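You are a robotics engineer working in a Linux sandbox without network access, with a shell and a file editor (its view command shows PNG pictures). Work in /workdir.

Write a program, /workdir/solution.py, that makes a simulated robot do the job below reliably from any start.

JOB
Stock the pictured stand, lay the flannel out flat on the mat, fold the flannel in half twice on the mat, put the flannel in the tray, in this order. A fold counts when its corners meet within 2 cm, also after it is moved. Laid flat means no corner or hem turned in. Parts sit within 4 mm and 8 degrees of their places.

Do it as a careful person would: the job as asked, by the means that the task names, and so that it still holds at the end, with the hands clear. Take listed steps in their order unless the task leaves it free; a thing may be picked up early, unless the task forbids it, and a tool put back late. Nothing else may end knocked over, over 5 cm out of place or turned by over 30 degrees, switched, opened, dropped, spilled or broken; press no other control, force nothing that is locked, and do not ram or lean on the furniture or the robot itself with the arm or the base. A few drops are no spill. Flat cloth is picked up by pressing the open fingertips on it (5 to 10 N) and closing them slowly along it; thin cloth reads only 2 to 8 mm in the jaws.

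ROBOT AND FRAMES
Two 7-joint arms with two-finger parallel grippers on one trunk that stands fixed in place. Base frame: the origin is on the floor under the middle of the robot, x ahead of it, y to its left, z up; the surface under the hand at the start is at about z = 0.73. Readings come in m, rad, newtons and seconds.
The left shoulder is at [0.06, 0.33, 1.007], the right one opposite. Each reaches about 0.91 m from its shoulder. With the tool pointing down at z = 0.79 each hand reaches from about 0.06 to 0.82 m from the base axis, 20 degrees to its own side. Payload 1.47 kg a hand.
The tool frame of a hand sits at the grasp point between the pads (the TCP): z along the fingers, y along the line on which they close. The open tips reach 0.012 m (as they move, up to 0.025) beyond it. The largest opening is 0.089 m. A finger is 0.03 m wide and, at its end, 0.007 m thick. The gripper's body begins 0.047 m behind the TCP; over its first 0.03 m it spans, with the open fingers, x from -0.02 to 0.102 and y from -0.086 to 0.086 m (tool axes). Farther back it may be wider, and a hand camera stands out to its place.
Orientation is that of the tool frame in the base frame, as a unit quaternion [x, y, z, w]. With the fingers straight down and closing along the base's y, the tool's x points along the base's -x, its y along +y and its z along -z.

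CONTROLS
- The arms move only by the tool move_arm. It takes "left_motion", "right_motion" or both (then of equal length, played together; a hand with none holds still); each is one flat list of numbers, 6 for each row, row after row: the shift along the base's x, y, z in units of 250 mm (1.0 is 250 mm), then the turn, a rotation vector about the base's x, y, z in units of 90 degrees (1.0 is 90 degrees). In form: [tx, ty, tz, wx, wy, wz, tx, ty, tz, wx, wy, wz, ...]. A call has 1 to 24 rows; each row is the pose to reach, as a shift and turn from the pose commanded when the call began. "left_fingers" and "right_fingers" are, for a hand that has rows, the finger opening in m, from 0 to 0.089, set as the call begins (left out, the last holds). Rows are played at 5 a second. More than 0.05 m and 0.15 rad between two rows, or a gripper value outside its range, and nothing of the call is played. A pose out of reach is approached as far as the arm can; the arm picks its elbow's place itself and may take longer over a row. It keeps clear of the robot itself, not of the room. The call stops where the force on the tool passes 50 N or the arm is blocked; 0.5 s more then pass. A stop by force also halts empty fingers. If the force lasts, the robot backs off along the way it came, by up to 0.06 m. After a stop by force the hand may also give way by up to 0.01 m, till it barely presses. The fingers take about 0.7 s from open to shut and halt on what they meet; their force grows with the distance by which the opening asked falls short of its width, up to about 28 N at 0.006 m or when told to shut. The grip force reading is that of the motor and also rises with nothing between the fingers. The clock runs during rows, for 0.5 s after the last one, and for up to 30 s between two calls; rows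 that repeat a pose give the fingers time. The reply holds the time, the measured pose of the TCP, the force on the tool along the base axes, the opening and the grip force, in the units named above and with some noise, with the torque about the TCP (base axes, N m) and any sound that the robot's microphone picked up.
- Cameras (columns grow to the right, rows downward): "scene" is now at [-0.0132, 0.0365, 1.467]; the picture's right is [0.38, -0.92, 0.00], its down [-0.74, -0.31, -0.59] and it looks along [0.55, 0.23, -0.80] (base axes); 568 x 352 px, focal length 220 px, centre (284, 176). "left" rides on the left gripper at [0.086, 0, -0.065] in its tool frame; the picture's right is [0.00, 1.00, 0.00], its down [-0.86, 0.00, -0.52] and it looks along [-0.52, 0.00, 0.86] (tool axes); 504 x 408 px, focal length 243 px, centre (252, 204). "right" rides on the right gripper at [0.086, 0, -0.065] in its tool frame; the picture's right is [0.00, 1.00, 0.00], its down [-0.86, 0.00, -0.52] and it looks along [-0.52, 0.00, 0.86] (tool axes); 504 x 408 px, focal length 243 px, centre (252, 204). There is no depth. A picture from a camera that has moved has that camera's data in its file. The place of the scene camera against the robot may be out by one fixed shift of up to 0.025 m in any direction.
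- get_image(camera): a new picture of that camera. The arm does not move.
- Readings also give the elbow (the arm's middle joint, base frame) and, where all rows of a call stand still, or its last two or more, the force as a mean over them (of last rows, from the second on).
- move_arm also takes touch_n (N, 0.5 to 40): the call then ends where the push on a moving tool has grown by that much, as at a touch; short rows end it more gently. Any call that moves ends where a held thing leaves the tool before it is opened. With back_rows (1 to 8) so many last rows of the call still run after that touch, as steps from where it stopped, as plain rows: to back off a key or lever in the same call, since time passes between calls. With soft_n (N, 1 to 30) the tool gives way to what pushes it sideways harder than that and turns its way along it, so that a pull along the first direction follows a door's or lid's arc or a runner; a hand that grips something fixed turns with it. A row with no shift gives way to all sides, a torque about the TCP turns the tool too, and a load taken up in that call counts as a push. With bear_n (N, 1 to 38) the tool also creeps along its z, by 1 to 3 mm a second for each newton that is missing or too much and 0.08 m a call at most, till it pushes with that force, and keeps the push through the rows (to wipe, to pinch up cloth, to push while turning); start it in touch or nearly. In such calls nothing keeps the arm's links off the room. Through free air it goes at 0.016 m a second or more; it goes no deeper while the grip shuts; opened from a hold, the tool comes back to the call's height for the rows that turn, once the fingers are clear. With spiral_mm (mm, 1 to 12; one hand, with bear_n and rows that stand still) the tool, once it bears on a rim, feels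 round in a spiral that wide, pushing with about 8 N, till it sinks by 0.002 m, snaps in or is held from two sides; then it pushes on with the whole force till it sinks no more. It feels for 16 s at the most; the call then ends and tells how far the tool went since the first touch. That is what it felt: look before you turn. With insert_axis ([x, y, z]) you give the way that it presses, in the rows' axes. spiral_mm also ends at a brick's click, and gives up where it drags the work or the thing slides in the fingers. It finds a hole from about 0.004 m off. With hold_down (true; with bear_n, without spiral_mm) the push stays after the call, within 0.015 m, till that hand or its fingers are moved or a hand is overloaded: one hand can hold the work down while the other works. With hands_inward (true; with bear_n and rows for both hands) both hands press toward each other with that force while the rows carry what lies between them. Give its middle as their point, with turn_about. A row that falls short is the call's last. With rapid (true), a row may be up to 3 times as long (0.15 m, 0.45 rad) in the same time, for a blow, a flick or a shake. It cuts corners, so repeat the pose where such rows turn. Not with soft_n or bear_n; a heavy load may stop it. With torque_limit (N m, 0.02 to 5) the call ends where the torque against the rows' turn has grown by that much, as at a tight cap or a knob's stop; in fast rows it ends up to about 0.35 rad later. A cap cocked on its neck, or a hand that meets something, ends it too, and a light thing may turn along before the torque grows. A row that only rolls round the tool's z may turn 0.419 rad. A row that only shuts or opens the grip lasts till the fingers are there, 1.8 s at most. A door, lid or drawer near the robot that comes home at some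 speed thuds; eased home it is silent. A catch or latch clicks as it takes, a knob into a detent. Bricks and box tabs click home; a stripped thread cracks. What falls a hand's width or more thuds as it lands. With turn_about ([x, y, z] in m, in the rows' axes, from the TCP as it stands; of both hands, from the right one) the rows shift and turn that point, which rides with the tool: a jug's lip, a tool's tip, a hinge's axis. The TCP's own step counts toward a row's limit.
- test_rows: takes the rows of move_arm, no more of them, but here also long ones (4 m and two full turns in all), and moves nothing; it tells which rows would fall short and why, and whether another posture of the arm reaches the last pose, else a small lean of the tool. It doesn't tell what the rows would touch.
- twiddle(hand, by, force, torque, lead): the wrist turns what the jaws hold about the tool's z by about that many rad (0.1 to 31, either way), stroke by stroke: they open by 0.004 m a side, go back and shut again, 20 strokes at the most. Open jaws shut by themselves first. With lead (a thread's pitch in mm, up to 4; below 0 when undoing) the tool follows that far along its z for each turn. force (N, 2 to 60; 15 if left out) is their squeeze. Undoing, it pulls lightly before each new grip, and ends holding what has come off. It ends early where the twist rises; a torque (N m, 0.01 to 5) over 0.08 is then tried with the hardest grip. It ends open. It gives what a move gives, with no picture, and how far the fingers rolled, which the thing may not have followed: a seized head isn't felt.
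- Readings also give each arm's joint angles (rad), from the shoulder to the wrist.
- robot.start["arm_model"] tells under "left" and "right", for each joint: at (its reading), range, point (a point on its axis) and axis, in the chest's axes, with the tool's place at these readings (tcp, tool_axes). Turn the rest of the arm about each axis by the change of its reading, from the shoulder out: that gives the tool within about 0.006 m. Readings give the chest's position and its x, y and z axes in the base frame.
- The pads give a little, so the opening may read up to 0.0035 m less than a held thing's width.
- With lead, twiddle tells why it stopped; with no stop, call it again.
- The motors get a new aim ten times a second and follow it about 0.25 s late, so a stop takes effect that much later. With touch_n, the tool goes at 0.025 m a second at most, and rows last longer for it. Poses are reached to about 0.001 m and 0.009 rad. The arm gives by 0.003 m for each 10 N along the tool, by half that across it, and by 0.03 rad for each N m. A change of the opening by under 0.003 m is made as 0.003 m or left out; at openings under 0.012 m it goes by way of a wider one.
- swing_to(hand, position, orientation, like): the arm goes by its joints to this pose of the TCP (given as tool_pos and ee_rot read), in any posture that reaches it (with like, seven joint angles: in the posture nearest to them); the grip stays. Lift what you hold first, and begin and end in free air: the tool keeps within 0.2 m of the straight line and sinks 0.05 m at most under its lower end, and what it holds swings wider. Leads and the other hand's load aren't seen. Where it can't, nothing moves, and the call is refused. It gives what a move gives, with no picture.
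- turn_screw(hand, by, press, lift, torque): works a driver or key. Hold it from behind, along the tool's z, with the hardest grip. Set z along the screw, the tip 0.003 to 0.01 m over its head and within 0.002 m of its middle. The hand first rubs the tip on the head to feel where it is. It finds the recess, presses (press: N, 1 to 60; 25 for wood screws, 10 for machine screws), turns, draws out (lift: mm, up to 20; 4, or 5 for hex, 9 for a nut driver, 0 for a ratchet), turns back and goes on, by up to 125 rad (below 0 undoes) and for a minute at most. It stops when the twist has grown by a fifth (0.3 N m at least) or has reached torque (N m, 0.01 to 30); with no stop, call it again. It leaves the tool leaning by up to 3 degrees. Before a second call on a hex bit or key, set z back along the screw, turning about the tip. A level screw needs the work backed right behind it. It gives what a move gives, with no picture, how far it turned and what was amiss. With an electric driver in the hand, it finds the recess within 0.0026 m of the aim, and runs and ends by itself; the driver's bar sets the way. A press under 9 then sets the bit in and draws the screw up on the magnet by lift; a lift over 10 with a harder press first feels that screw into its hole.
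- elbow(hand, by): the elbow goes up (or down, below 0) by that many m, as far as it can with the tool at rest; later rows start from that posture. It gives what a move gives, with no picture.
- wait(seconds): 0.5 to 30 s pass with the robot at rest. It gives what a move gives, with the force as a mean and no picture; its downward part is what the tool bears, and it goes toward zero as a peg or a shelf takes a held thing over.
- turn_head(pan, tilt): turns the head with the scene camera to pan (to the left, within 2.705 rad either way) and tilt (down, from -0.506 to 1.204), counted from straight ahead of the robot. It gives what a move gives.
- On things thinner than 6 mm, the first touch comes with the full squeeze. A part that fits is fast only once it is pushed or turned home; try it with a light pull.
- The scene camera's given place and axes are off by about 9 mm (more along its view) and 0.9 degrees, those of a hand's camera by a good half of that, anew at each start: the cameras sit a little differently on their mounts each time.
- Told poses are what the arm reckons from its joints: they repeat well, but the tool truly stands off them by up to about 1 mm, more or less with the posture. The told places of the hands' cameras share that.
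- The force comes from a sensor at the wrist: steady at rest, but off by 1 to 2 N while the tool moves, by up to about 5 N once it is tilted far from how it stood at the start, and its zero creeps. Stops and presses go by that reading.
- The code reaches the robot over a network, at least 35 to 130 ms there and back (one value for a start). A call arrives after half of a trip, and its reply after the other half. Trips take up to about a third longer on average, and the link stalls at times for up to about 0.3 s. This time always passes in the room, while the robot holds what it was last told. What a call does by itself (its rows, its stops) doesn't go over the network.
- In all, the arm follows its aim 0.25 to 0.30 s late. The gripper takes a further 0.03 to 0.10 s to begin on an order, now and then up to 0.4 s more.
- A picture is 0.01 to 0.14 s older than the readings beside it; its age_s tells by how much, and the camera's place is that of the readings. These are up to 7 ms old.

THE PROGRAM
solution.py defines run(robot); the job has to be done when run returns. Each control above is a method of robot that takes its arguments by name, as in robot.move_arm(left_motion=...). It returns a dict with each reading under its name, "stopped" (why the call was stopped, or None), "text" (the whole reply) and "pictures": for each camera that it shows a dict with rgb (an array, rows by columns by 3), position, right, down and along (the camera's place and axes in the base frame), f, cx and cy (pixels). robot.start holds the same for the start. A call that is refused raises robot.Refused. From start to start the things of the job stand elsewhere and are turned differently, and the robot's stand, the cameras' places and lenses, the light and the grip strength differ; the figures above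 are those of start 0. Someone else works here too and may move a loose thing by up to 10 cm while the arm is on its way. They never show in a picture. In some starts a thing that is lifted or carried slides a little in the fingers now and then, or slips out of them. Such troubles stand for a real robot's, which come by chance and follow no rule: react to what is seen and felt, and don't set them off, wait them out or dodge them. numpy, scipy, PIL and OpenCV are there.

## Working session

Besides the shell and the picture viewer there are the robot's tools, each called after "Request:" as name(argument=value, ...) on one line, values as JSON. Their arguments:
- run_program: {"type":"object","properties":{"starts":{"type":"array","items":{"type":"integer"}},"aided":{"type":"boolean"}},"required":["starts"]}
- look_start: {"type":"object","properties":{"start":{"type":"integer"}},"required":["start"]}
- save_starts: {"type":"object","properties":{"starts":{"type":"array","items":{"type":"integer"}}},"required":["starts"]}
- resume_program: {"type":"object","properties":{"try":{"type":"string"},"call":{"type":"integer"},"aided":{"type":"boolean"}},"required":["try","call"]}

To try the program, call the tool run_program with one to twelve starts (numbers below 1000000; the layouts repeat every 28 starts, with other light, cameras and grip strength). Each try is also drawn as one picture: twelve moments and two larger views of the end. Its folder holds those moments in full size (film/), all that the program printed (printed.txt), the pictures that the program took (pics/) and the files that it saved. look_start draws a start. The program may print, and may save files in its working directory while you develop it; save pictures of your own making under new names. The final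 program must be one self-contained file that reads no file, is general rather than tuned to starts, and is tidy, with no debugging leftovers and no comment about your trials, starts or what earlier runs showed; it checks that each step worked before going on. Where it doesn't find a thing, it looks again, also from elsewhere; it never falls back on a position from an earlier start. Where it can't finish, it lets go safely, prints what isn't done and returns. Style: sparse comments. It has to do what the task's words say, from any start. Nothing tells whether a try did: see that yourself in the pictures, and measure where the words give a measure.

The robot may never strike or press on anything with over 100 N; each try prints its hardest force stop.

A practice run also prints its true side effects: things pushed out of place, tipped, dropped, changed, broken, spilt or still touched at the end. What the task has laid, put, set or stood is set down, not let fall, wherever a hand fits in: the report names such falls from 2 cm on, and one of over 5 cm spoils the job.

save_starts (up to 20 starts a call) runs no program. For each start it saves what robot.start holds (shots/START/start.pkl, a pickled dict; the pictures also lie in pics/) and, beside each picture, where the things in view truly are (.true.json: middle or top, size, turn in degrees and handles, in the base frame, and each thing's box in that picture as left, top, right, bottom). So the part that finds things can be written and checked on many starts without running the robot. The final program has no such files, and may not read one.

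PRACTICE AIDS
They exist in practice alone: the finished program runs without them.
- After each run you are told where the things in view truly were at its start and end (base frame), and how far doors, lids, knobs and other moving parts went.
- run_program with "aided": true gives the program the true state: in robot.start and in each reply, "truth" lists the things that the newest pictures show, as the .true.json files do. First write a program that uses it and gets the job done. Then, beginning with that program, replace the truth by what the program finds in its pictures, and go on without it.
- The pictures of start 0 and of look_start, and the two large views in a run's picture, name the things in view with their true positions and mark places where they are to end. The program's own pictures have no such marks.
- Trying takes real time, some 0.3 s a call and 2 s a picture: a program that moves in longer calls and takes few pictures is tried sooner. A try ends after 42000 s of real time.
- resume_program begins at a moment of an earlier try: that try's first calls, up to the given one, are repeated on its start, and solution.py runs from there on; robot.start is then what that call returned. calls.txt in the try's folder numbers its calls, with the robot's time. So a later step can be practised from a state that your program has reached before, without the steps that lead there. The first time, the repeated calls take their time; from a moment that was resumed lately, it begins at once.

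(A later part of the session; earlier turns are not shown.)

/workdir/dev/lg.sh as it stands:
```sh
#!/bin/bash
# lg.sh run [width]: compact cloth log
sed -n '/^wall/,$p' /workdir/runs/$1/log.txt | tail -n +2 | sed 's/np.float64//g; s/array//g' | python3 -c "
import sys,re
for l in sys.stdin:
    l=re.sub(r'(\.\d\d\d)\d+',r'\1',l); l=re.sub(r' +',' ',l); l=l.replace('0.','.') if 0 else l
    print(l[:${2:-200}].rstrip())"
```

View /workdir/view/a.png

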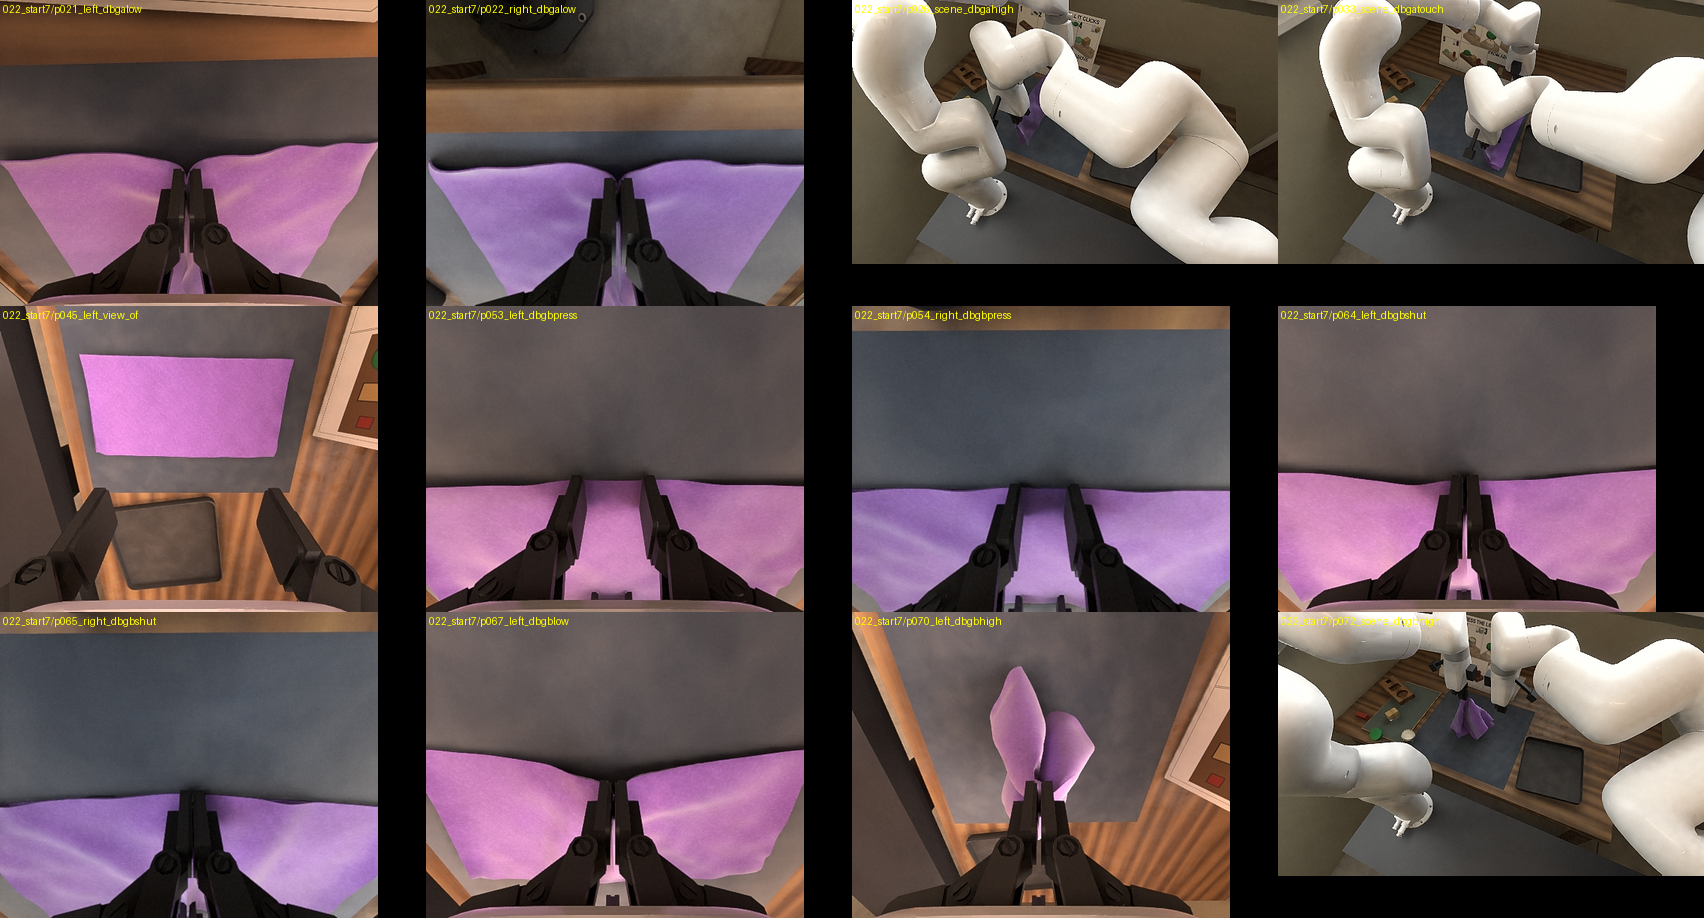

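```bash
cd /workdir; for s in 1 3 22 23; do echo "=== $s"; dev/lg.sh 019_start$s 175 | grep -v "^spot\|^hang\|^laid\|^tray\|^stretched" | sed 's/ open .* own / /' | cut -c1-150 | head -48; done
```

```text
=== 1
outline 0.195 uneven 275.3 [0.175 0.191] 367,249,9 410,187,1 529,117,6 544,308,2
choose 2.31 [('right', ([0.374, 0.247]), (-3.0), np.False_, 'c0[-7, 2, 9]'), ('left', ([0.555, 0.311]), (-2.85), np.True_, 'c3[-12, -4, 2]')]
near right [-10.321 2.162] c0[3, -1, 9]
 press right -1.1 0.02 2.88 False
pinch right 0.002
near left None c3[-39, 6, 1]
near left None c3[-39, 6, 1]
outline 0.208 uneven 265.3 [0.193 0.17 ] 362,276,1 407,182,1 534,129,7 517,318,1
choose 2.67 [('left', ([0.526, 0.322]), (-1.39), np.True_, 'c3[-10, -5, 1]'), ('right', ([0.530, 0.129 ]), (-4.65), np.True_, 'c2[3, 0, 7]')]
near left None c3[-10, -5, 1]
 press left 0.2 0.02 3.46 True
pinch left 0.003
near right None c2[12, 13, 24]
near right None c2[12, 13, 24]
outline 0.222 uneven 260.5 [0.194 0.195] 362,276,1 407,182,1 545,141,26 534,331,1
choose 2.69 [('right', ([0.546, 0.134]), (-4.36), np.True_, 'c2[-2, 7, 26]'), ('left', ([0.551, 0.322]), (-1.51), np.True_, 'c3[-17, 9, 1]')]
near right [-10.066 25.027] c2[9, -19, 26]
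 press right 4.2 0.02 4.03 True
 press right -0.4 0.11 5.18 True
pinch right 0.004
near left None c3[-10, 5, 1]
 press left 0.5 0.02 2.94 True
pinch left 0.009
outline 0.704 uneven 99.1 [0.281 0.331] 575,228,1 439,38,25 229,72,2 275,366,1
choose 1.32 [('left', ([0.276, 0.365]), (-2.03), np.True_, 'c3[-1, 1, 1]'), ('right', ([0.231, 0.076 ]), (-4.53), np.True_, 'c2[-2, -4, 2]')]
near left [-0.210 0.438] c3[-1, 0, 1]
 press left -0.3 0.02 3.33 True
pinch left 0.002
near right [2.946 0.344] c2[-5, -5, 1]
 press right 1.1 0.02 2.87 True
 press right -0.0 0.05 5.56 True
pinch right 0.003
outline 0.839 uneven 83.0 [0.329 0.333] 588,292,1 449,6,6 221,28,7 259,357,1
choose 1.74 [('left', ([0.588, 0.291]), (-3.4), np.True_, 'c0[-1, 0, 1]'), ('right', ([0.260, 0.356]), (-3.25), np.True_, 'c3[-2, 1, 1]')]
near left [ 0.35 -0.372] c0[-1, 1, 1]
 press left -0.2 0.02 2.95 True
pinch left 0.002
near right [2.27 0.532] c3[-1, 3, 1]
 press right -0.1 0.02 3.06 True
pinch right 0.002
Traceback (most recent call last):
 File "solution.py", line 2022, in run
 Folder(bench).run()
 ~~~~~~~~~~~~~~~~~^^
 File "solution.py", line 1916, in run
 outline = self.spread()
 File "solution.py", line 1811, in spread
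 raise Trouble("the flannel could not be laid flat")
=== 3
leaflet 0.721 [[-1.2 -4.6 -0.5] t0.0/0 y0.1] [0.690 0.113 0.862] -0.119
pushes [(([0.580, 0.257, 0.785 ]), -6.003, ([ 0.198, -0.023])), (([ 0.550, -0.000, 0.785 ]), -0.120, ([ 0.198, -0.023]))]
pushed False [0.2 0.5 0.2] [0. 0. 0.1]
leaflet now [[-8.2 -4.6 -0.5] t0.0/0 y-0.9]
outline 0.210 uneven 264.5 [0.202 0.186] 339,211,5 400,179,1 556,175,1 456,347,1
choose 2.53 [('right', ([0.335, 0.207]), (-2.89), np.False_, 'c0[4, 3, 5]'), ('left', ([0.452, 0.350]), (-1.57), np.True_, 'c3[3, -3, 1]')]
near right [-0.033 -0.187] c0[4, 4, 5]
 press right -1.0 0.02 2.65 False
pinch right 0.002
near left None c3[3, -3, 1]
 press left -0.1 0.02 3.56 True
pinch left 0.003
outline 0.770 uneven 77.0 [0.335 0.294 ] 272,98,9 512,103,5 508,437,1 249,354,1
choose 0.87 [('left', ([0.504, 0.436]), (-1.43), np.True_, 'c2[4, 1, 1]'), ('right', ([0.511, 0.101]), (-4.76), np.True_, 'c1[1, 1, 5]')]
near left [ 1.767 -0.368] c2[2, 1, 1]
 press left -0.9 0.02 2.47 True
 press left -0.9 0.02 5.97 True
pinch left 0.002
near right [1.407 4.011] c1[0, -1, 5]
 press right 0.0 0.02 3.32 True
pinch right 0.003
outline 1.011 uneven 1.6 [0.339 0.341] 556,54,1 226,93,2 259,421,13 584,383,14
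choose 1.74 [('left', ([0.252, 0.422]), (-1.28), np.True_, 'c2[6, -1, 13]'), ('right', ([0.223, 0.088]), (-4.77), np.True_, 'c1[2, 5, 2]')]
near left [ 5.480 -3.976] c2[1, 3, 13]
 press left -0.8 0.02 3.02 True
pinch left 0.003
near right [-3.358 17.266] c1[0, 5, 1]
 press right -0.7 0.02 2.63 True
pinch right 0.002
outline 0.961 uneven 15.6 [0.338 0.335] 554,60,1 224,97,1 255,415,16 562,392,14
choose 1.95 [('right', ([0.553 , 0.058]), (-0.06), np.True_, 'c0[1, 2, 1]'), ('left', ([0.221, 0.092]), (-3.33), np.True_, 'c1[2, 5, 1]')]
near right [1.125 3.224] c0[0, -2, 1]
 press right -0.3 0.02 3.08 True
pinch right 0.002
near left [ 8.800 -4.085] c1[1, 1, 1]
 press left -1.2 0.02 3.43 True
pinch left 0.002
outline 0.991 uneven 11.5 [0.342 0.340] 216,103,4 256,417,4 584,387,14 541,64,14
choose 1.34 [('right', ([0.544, 0.058]), (-0.83), np.False_, 'c3[-3, 5, 14]'), ('left', ([0.585, 0.392]), (-1.75), np.True_, 'c2[-1, -6, 14]')]
near right [2.601 3.713] c3[-6, 1, 14]
 press right 0.6 0.02 3.12 False
pinch right 0.002
near left [ 7.965 -19.556] c2[3, 0, 10]
near left [ 7.949 -19.069] c2[3, -1, 10]
Traceback (most recent call last):
 File "solution.py", line 2022, in run
 Folder(bench).run()
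 ~~~~~~~~~~~~~~~~~^^
=== 22
leaflet 0.699 [[ -4.6 -10.4 -0.5] t0.0/0 y-1.6] [0.725 0.020 0.862] -0.149
pushes [(([0.619, 0.168, 0.785 ]), -6.033, ([ 0.197, -0.029])), (([ 0.581, -0.089, 0.785 ]), -0.149, ([ 0.197, -0.029]))]
pushed False [ 0.9 0.4 -0.5] [-0.2 -0.3 -0.1]
leaflet now [[-17.6 -9.4 -0.5] t0.0/0 y-3.6]
outline 0.271 uneven 263.3 [0.199 0.248] 307,129,4 361,61,3 498,1,1 481,194,1
choose 5.54 [('right', ([0.304, 0.125 ]), (-3.48), np.False_, 'c0[3, 4, 4]'), ('left', ([0.478 , 0.193]), (-1.95), np.True_, 'c3[3, 1, 1]')]
near right [-5.060 1.6 ] c0[8, 2, 4]
 press right -0.9 0.02 2.02 False
 press right -1.1 0.02 5.77 False
pinch right 0.001
near left [2.380 2.221 ] c3[1, -1, 1]
 press left -0.8 0.02 3.12 True
pinch left 0.002
!! 97 ['carry', 'lay'] ['stopped in row 4 (left hand): the force on the tool passed its limit at 67 N (the readings are from after the stop); the comm
outline 0.500 uneven 243.2 [0.437 0.221] 306,59,3 557,70,20 591,391,11 458,209,7
choose 6.08 [('left', ([0.591, 0.391]), (-1.57), np.True_, 'c2[0, 0, 11]'), ('right', ([0.553, 0.059]), (-5.28), np.True_, 'c1[4, 11, 20]')]
near left [-2.645 -0.778] c2[2, 1, 11]
 press left 0.3 0.02 3.28 True
pinch left 0.003
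near right None c1[6, 12, 20]
 press right -0.2 0.02 3.27 True
pinch right 0.002
!! 148 ['carry', 'lay'] ['stopped in row 6 (left hand): the force on the tool passed its limit at 62 N (the readings are from after the stop); the com
outline 0.362 uneven 219.2 [0.336 0.173] 652,93,1 578,81,19 583,384,11 526,384,19
choose 5.34 [('left', ([0.414, 0.354 ]), (-1.2), np.True_, 'c3[112, 30, 19]'), ('right', ([0.541, 0.053]), (-4.57), np.True_, 'c1[36, 27, 19]')]
near left [ 5.372 -3.648] c3[106, 34, 19]
 press left -0.5 0.02 2.58 True
pinch left 0.002
near right [18.228 2.469] c1[7, 29, 20]
 press right 3.5 0.02 4.13 True
 press right 0.9 0.1 5.62 True
 press right -1.6 0.13 4.81 True
pinch right 0.003
!! 198 ['carry', 'lay'] ['stopped in row 6 (left hand): the force on the tool passed its limit at 52 N (the readings are from after the stop); the com
outline 0.425 uneven 192.7 [0.338 0.193] 665,212,1 584,80,14 567,368,11 458,372,19
choose 5.22 [('right', ([0.545, 0.048 ]), (-4.37), np.True_, 'c1[38, 32, 14]'), ('left', ([0.398, 0.352]), (-1.37), np.True_, 'c3[60, 20, 19]')]
near right [2.245 2.863] c1[36, 29, 14]
 press right 0.6 0.02 2.89 True
pinch right 0.004
near left None c3[58, 19, 22]
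near left None c3[58, 19, 22]
outline 0.441 uneven 187.1 [0.340 0.210] 665,212,1 550,68,3 567,367,12 456,370,23
choose 4.96 [('right', ([0.523, 0.033]), (-4.61), np.True_, 'c1[26, 34, 3]'), ('left', ([0.389, 0.341]), (-1.28), np.True_, 'c3[66, 28, 23]')]
near right [-2.097 12.341] c1[28, 22, 3]
 press right -0.2 0.02 3.01 True
pinch right 0.004
near left [ 14.969 -10.794] c3[51, 39, 23]
 press left -0.4 0.02 3.37 True
=== 23
outline 0.287 uneven 238.9 [0.183 0.256] 331,265,15 385,204,1 553,174,1 542,380,1
choose 2.89 [('right', ([0.336, 0.258]), (-2.87), np.False_, 'c0[-5, 7, 15]'), ('left', ([0.541, 0.380]), (-2.48), np.True_, 'c3[1, -1, 1]')]
near right [-17.497 0.356] c0[12, 6, 15]
 press right -1.3 0.02 2.74 False
pinch right 0.001
near left [2.462 0.691] c3[-2, -1, 1]
 press left 0.2 0.02 3.86 True
pinch left 0.002
outline 0.912 uneven 35.7 [0.343 0.315] 242,75,1 523,81,1 545,408,1 277,393,1
choose 0.60 [('left', ([0.561, 0.408]), (-1.58), np.True_, 'c2[-17, 0, 1]'), ('right', ([0.541, 0.061]), (-4.8), np.True_, 'c1[-19, 19, 1]')]
near left [-0.8 0.744] c2[-16, -1, 1]
 press left 0.3 0.02 3.84 True
pinch left 0.002
near right [-2.413 20.74 ] c1[-17, -1, 1]
 press right -0.5 0.02 3.02 True
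pinch right 0.002
outline 0.904 uneven 35.9 [0.34 0.304] 539,27,1 267,63,22 302,386,3 562,358,12
choose 0.33 [('right', ([0.236, 0.051]), (-4.82), np.True_, 'c1[30, 11, 22]'), ('left', ([0.268, 0.388]), (-1.61), np.True_, 'c2[33, -2, 3]')]
near right [1.254 4.311] c1[29, 7, 22]
 press right -0.4 0.02 3.25 True
pinch right 0.002
near left [-1.271 2.684] c2[33, -5, 3]
 press left -0.3 0.02 3.17 True
pinch left 0.007
outline 0.909 uneven 35.7 [0.343 0.305] 557,67,1 273,82,34 264,394,6 539,400,12
choose 1.45 [('right', ([0.556, 0.067]), (-4.7), np.True_, 'c0[0, -1, 1]'), ('left', ([0.542, 0.401]), (-1.45), np.True_, 'c3[-4, -2, 12]')]
near right [ 0.316 -0.8 ] c0[0, 0, 1]
 press right -0.2 0.02 2.89 True
pinch right 0.002
near left [-1.452 -3.971 ] c3[-1, 0, 11]
 press left 0.3 0.02 3.52 True
pinch left 0.002
outline 0.937 uneven 30.2 [0.345 0.318] 259,68,11 526,83,1 551,409,1 254,393,1
choose 1.48 [('right', ([0.254, 0.064]), (-4.69), np.True_, 'c0[5, 3, 11]'), ('left', ([0.251, 0.394]), (-1.38), np.True_, 'c3[2, -2, 1]')]
near right [3.363 5.130] c0[1, -2, 11]
 press right -0.7 0.02 3.57 True
pinch right 0.002
near left [-0.262 -0.911] c3[2, 0, 1]
 press left -0.1 0.02 4.14 True
pinch left 0.003
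Traceback (most recent call last):
 File "solution.py", line 2022, in run
 Folder(bench).run()
 ~~~~~~~~~~~~~~~~~^^
 File "solution.py", line 1916, in run
 outline = self.spread()
 File "solution.py", line 1811, in spread
 raise Trouble("the flannel could not be laid flat")
```

```bash
cd /workdir && sed -n 1,150p src/25_shape.py; grep -n "def " src/25_shape.py | sed -n '14,60p'; cat dev/t_cloth.py dev/sub.py
```

```text
# ---------------------------------------------------------------- rigid things

def line(a, b, face, other_face, rounding=0.0, spacing=0.003):
    """Samples of an edge; each row holds a point, the tangent, the normals of the two faces and the rounding."""
    a, b = np.asarray(a, float), np.asarray(b, float)
    count = max(2, round(norm(b - a) / spacing))
    return np.array([vec(a + (b - a) * (k + 0.5) / count, unit(b - a), face, other_face, rounding) for k in range(count)])


def ring(z, radius, cap, wall=1.0, x=0.0):
    return np.array([vec(vec(x, 0) + radius * heading(a), z, left_of(heading(a)), 0, cap * UP, wall * heading(a), 0, 0)
                     for a in np.arange(0, 2 * PI, 0.003 / radius)])


def frame(z, size, cap, wall=1.0, x=0.0, **options):
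    corners = np.array([[1, 1], [-1, 1], [-1, -1], [1, -1]]) * np.asarray(size) / 2 + [x, 0]
    return np.vstack([line(vec(a, z), vec(b, z), cap * UP, vec(wall * left_of(unit(a - b)), 0), **options)
                      for a, b in zip(corners, np.roll(corners, -1, 0))])


def posts(low, high, size, **options):
    return np.vstack([line(vec(corner * size / 2, low), vec(corner * size / 2, high), (corner[0], 0, 0), (0, corner[1], 0), **options)
                      for corner in grid((-1, 1), (-1, 1))])


class Shape:
    """A box, disc or tent with the edges that pictures show of it; berth is the room that a hand leaves it."""

    def __init__(self, name, form, size, berth, *edges):
        self.name, self.form, self.size, self.berth, self.edges = name, form, np.array(size), berth, np.vstack(edges)


POCKET_X = {"tin": -0.056, "block": 0.009, "rouge": 0.0675}
POCKET_DEPTH = 0.014
STAND = Shape("stand", "box", (0.19, 0.08, 0.022), 0.0015,
              frame(0.011, (0.19, 0.08), 1, spacing=0.005), ring(0.011, 0.0265, 1, 0, POCKET_X["tin"]),
              frame(0.011, (0.0355, 0.0515), 1, 0, POCKET_X["block"]), frame(0.011, (0.0235, 0.0235), 1, 0, POCKET_X["rouge"]))
TIN = Shape("tin", "disc", (0.052, 0.052, 0.032), 0.003,
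            ring(0.016, 0.0245, 1), ring(0.011, 0.023, 0, -1), ring(0.0083, 0.026, 0), ring(-0.0157, 0.0255, -1))
LID = Shape("lid", "disc", (0.055, 0.055, 0.011), 0.003, ring(0.0056, 0.0255, 1), ring(-0.0055, 0.027, -1))
BLOCK = Shape("block", "box", (0.034, 0.05, 0.038), 0.003,
              frame(0.0137, (0.0245, 0.0407), 1, rounding=0.004), posts(-0.008, 0.0137, (0.0245, 0.0407), rounding=0.004),
              frame(-0.019, (0.034, 0.0497), -1), frame(-0.011, (0.032, 0.05), 0))
ROUGE = Shape("rouge", "box", (0.022, 0.022, 0.055), 0.003,
              frame(0.027, (0.0213, 0.0213), 1), frame(-0.027, (0.0213, 0.0213), -1), posts(-0.027, 0.027, (0.0213, 0.0213)))
BOARD = Shape("board", "box", (0.33, 0.21, 0.01), 0.001, frame(0.005, (0.33, 0.21), 1, spacing=0.005))
MAT = Shape("mat", "box", (0.41, 0.44, 0.0), 0.0, frame(0, (0.41, 0.44), 1, spacing=0.005))
TRAY = Shape("tray", "box", (0.235, 0.235, 0.022), 0.003, frame(0.011, (0.235, 0.235), 1, spacing=0.005))
LEAFLET = Shape("leaflet", "tent", (0.193, 0.42, 0.265), 0.009, frame(-0.1325, (0.193, 0.42), 1))
PARTS = (TIN, LID, BLOCK, ROUGE)


class Thing:
    """A shape with the place of its middle and its turn; score is the share of its edges that the pictures showed."""

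    def __init__(self, shape, p, rot, score=0.0):
        self.shape, self.p, self.rot, self.score = shape, np.array(p, float), rot, score

    @property
    def axis(self):
        return self.rot.apply(UP)

    @property
    def tilt(self):
        return np.arccos(np.clip(self.axis[2], -1, 1))

    @property
    def level(self):
        return np.abs(self.rot.as_matrix()[2]).max() > 0.99999

    @property
    def yaw(self):
        return angle_of(self.rot.apply([1, 0, 0]))

    def point(self, local):
        return self.p + self.rot.apply(local)

    def local(self, points):
        return self.rot.apply(points - self.p, inverse=True)

    def inside(self, other):
        """This thing in the frame of a pose or of another thing."""
        return Thing(self.shape, other.rot.apply(self.p - other.p, inverse=True), other.rot.inv() * self.rot, self.score)

    def carried_by(self, other):
        return Thing(self.shape, other.point(self.p), other.rot * self.rot, self.score)

    def hull(self):
        if self.shape.form == "disc":
            return self.point([vec(heading(a), z) * self.shape.size / 2 for a in np.arange(16) * PI / 8 for z in (-1, 1)])
        return self.point(grid(np.linspace(-1, 1, 9 if self.shape is STAND else 3), (-1, 0, 1), (-1, 1)) * self.shape.size / 2)

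    def distance(self, points):
        """How far points are from the surface; below 0 inside."""
        local, half = self.local(points), self.shape.size / 2
        over = np.abs(local) - half
        if self.shape.form == "disc":
            over = np.column_stack([norm(local[:, :2]) - half[0], over[:, 2]])
        elif self.shape.form == "tent":
            over[:, 0] += (local[:, 2] + half[2]) * half[0] / (2 * half[2])
        return norm(np.maximum(over, 0)) + np.minimum(over.max(1), 0)

    def inset(self, places):
        """How far places lie inside the outline of a level box; below 0 outside."""
        places = np.atleast_2d(places)[:, :2]
        return np.min(self.shape.size[:2] / 2 - np.abs(self.local(np.insert(places, 2, self.p[2], 1))[:, :2]), 1)

    def edges_in(self, view):
        """The points of the edges that a view shows, their pixels and the ways across them in the picture."""
        turn, edges = self.rot.as_matrix().T, self.shape.edges
        sight = turn @ (view.eye - self.p) - edges[:, :3]
        front = np.column_stack([np.sum(sight * edges[:, k:k + 3], 1) > 0 for k in (6, 9)])
        keep = np.where(edges[:, 12] > 0, front[:, 0] != front[:, 1], front.any(1))
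        edges, sight = edges[keep], sight[keep]
        out = np.cross(edges[:, 3:6], sight)
        out *= (np.sign(np.sum(out * (edges[:, 6:9] + edges[:, 9:12]), 1)) / (norm(out) + 1e-9))[:, None]
        points = self.p + (edges[:, :3] + edges[:, 12:] * out) @ turn
        pixels = view.project(points)
        along = view.project(points + 1e-4 * edges[:, 3:6] @ turn) - pixels
        keep = view.shows(pixels)
        return points[keep], pixels[keep], (along[:, ::-1] * [1, -1] / (norm(along)[:, None] + 1e-12))[keep]


# ---------------------------------------------------------------- finding them by their edges

LOOSE = np.diag([1e3] * 3 + [10] * 3)
LEVEL = np.diag([1e3, 1e3, 1e10, 1e8, 1e8, 10])
RESTING = np.diag([1e3, 1e3, 1e6, 1e8, 1e8, 10])


def nearest_edges(view, pixels, across, span):
    """How far off the likeliest edge lies across each pixel, and how clear it is (0 to 1)."""
    steps = np.arange(-span - 1, span + 1.1, 0.5)
    profile = sample(view.smooth, pixels[:, None] + across[:, None] * steps[:, None])
    slope = norm(profile[:, 2:] - profile[:, :-2]) / profile.mean((1, 2))[:, None]
    clear = slope / (slope + 0.1)
    crests = (slope[:, 1:-1] >= slope[:, 2:]) & (slope[:, 1:-1] >= slope[:, :-2])
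    best = np.argmax(crests * clear[:, 1:-1] * np.exp(-0.7 * (steps[2:-2] / span) ** 2), 1)
    rows = np.arange(len(best))
    before, top, after = (slope[rows, best + k] for k in range(3))
    fraction = np.clip((after - before) / (2 * (2 * top - before - after) + 1e-9), -0.5, 0.5)
    return steps[best + 2] + 0.5 * fraction, crests[rows, best] * clear[rows, best + 1]


def fit(thing, views, spans=(6, 5, 4, 3, 2, 2, 1.5), trust=LOOSE):
    """Moves a thing till its edges lie on those of the pictures; trust (6 x 6) holds it to where it starts."""
    first = thing
    for span in spans:
        rows, misses, weights = [], [], []
        for view in views:
85:    def carried_by(self, other):
88:    def hull(self):
93:    def distance(self, points):
103:    def inset(self, places):
108:    def edges_in(self, view):
131:def nearest_edges(view, pixels, across, span):
145:def fit(thing, views, spans=(6, 5, 4, 3, 2, 2, 1.5), trust=LOOSE):
172:def best_of(things):
176:def peaks(values, count, apart):
182:def mean_on(plan, views, images):
189:def edge_field(plan, views):
200:def sweep(shape, z, views, middle, size, yaws, count):
214:def find_level(shape, views, middle, yaws):
219:def find_stand(views, middle, size):
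229:def likeness(shape, view):
242:def attitudes(shape, lean):
251:def settled(shape, rot, place, floor):
256:def middle_of(views, colours, spot, radius):
271:def fit_part(shape, views, spot, lean):
282:def coloured_point(shape):
286:def find_part(shape, views, middle, size):
306:def find_leaflet(views):
322:def find_wall(views, board):
import sys; sys.path.insert(0,'/workdir/dev')
from lib import *
def th(shape,t,dy=0): return Thing(shape,np.array(t.get('centre',t.get('top')),float),turned(np.radians(t['yaw']+dy)))
class R: pass
def bench_of(s):
    T=layout(s); b=Bench(R()); b.rig.aim={'left':Pose((.4,.4,1),-1.6),'right':Pose((.33,-.17,1),-1.2)}
    b.note(th(MAT,T.get('mat',{'centre':[.45,.195,.73],'yaw':-90}),90))
    tr=T.get('tray',T.get('cloth tray')); b.note(Thing(TRAY,vec(tr.get('centre',tr.get('top'))[:2],.741),turned(np.radians(tr['yaw']))))
    b.note(th(LEAFLET,T.get('leaflet',{'centre':[.85,.2,.863],'yaw':-90}),90))
    b.note(th(BOARD,T.get('polishing board',{'centre':[.42,b[MAT].p[1]+.34,.735],'yaw':90}),90))
    b.note(th(STAND,T['polishing stand']))
    return b
if __name__=='__main__':
  for run in sorted(glob.glob('runs/008_*')+glob.glob('runs/009_*')):
    r=int(run.split('start')[1])
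    if '009' in run and r in (1,4,7,13): continue
    f=Folder(bench_of(r)); t=time.time(); spot=f.spot(); t1=time.time()
    for p in load(run+'/p*_right_*.pkl')[::-1]:
        o=Outline(View(p,np.zeros(6)),f.place)
        if o.whole: break
    print(r,o.whole,'%.2f'%(o.area/.09),spot[0]-f.place,round(spot[1],2),[(round(c,2),a.p.round(2).tolist(),b.p.round(2).tolist()) for c,a,b in o.hems()[:2]],np.array(layout(r)['flannel']['own_corners'])[[3,0],:2].tolist())
    f.choose(o,spot); print('   t %.1f %.1f'%(t1-t,time.time()-t1))
def sub(f,a,b):
    f='/workdir/'+f; s=open(f).read(); assert s.count(a)==1,(f,a,s.count(a)); open(f,'w').write(s.replace(a,b))
```

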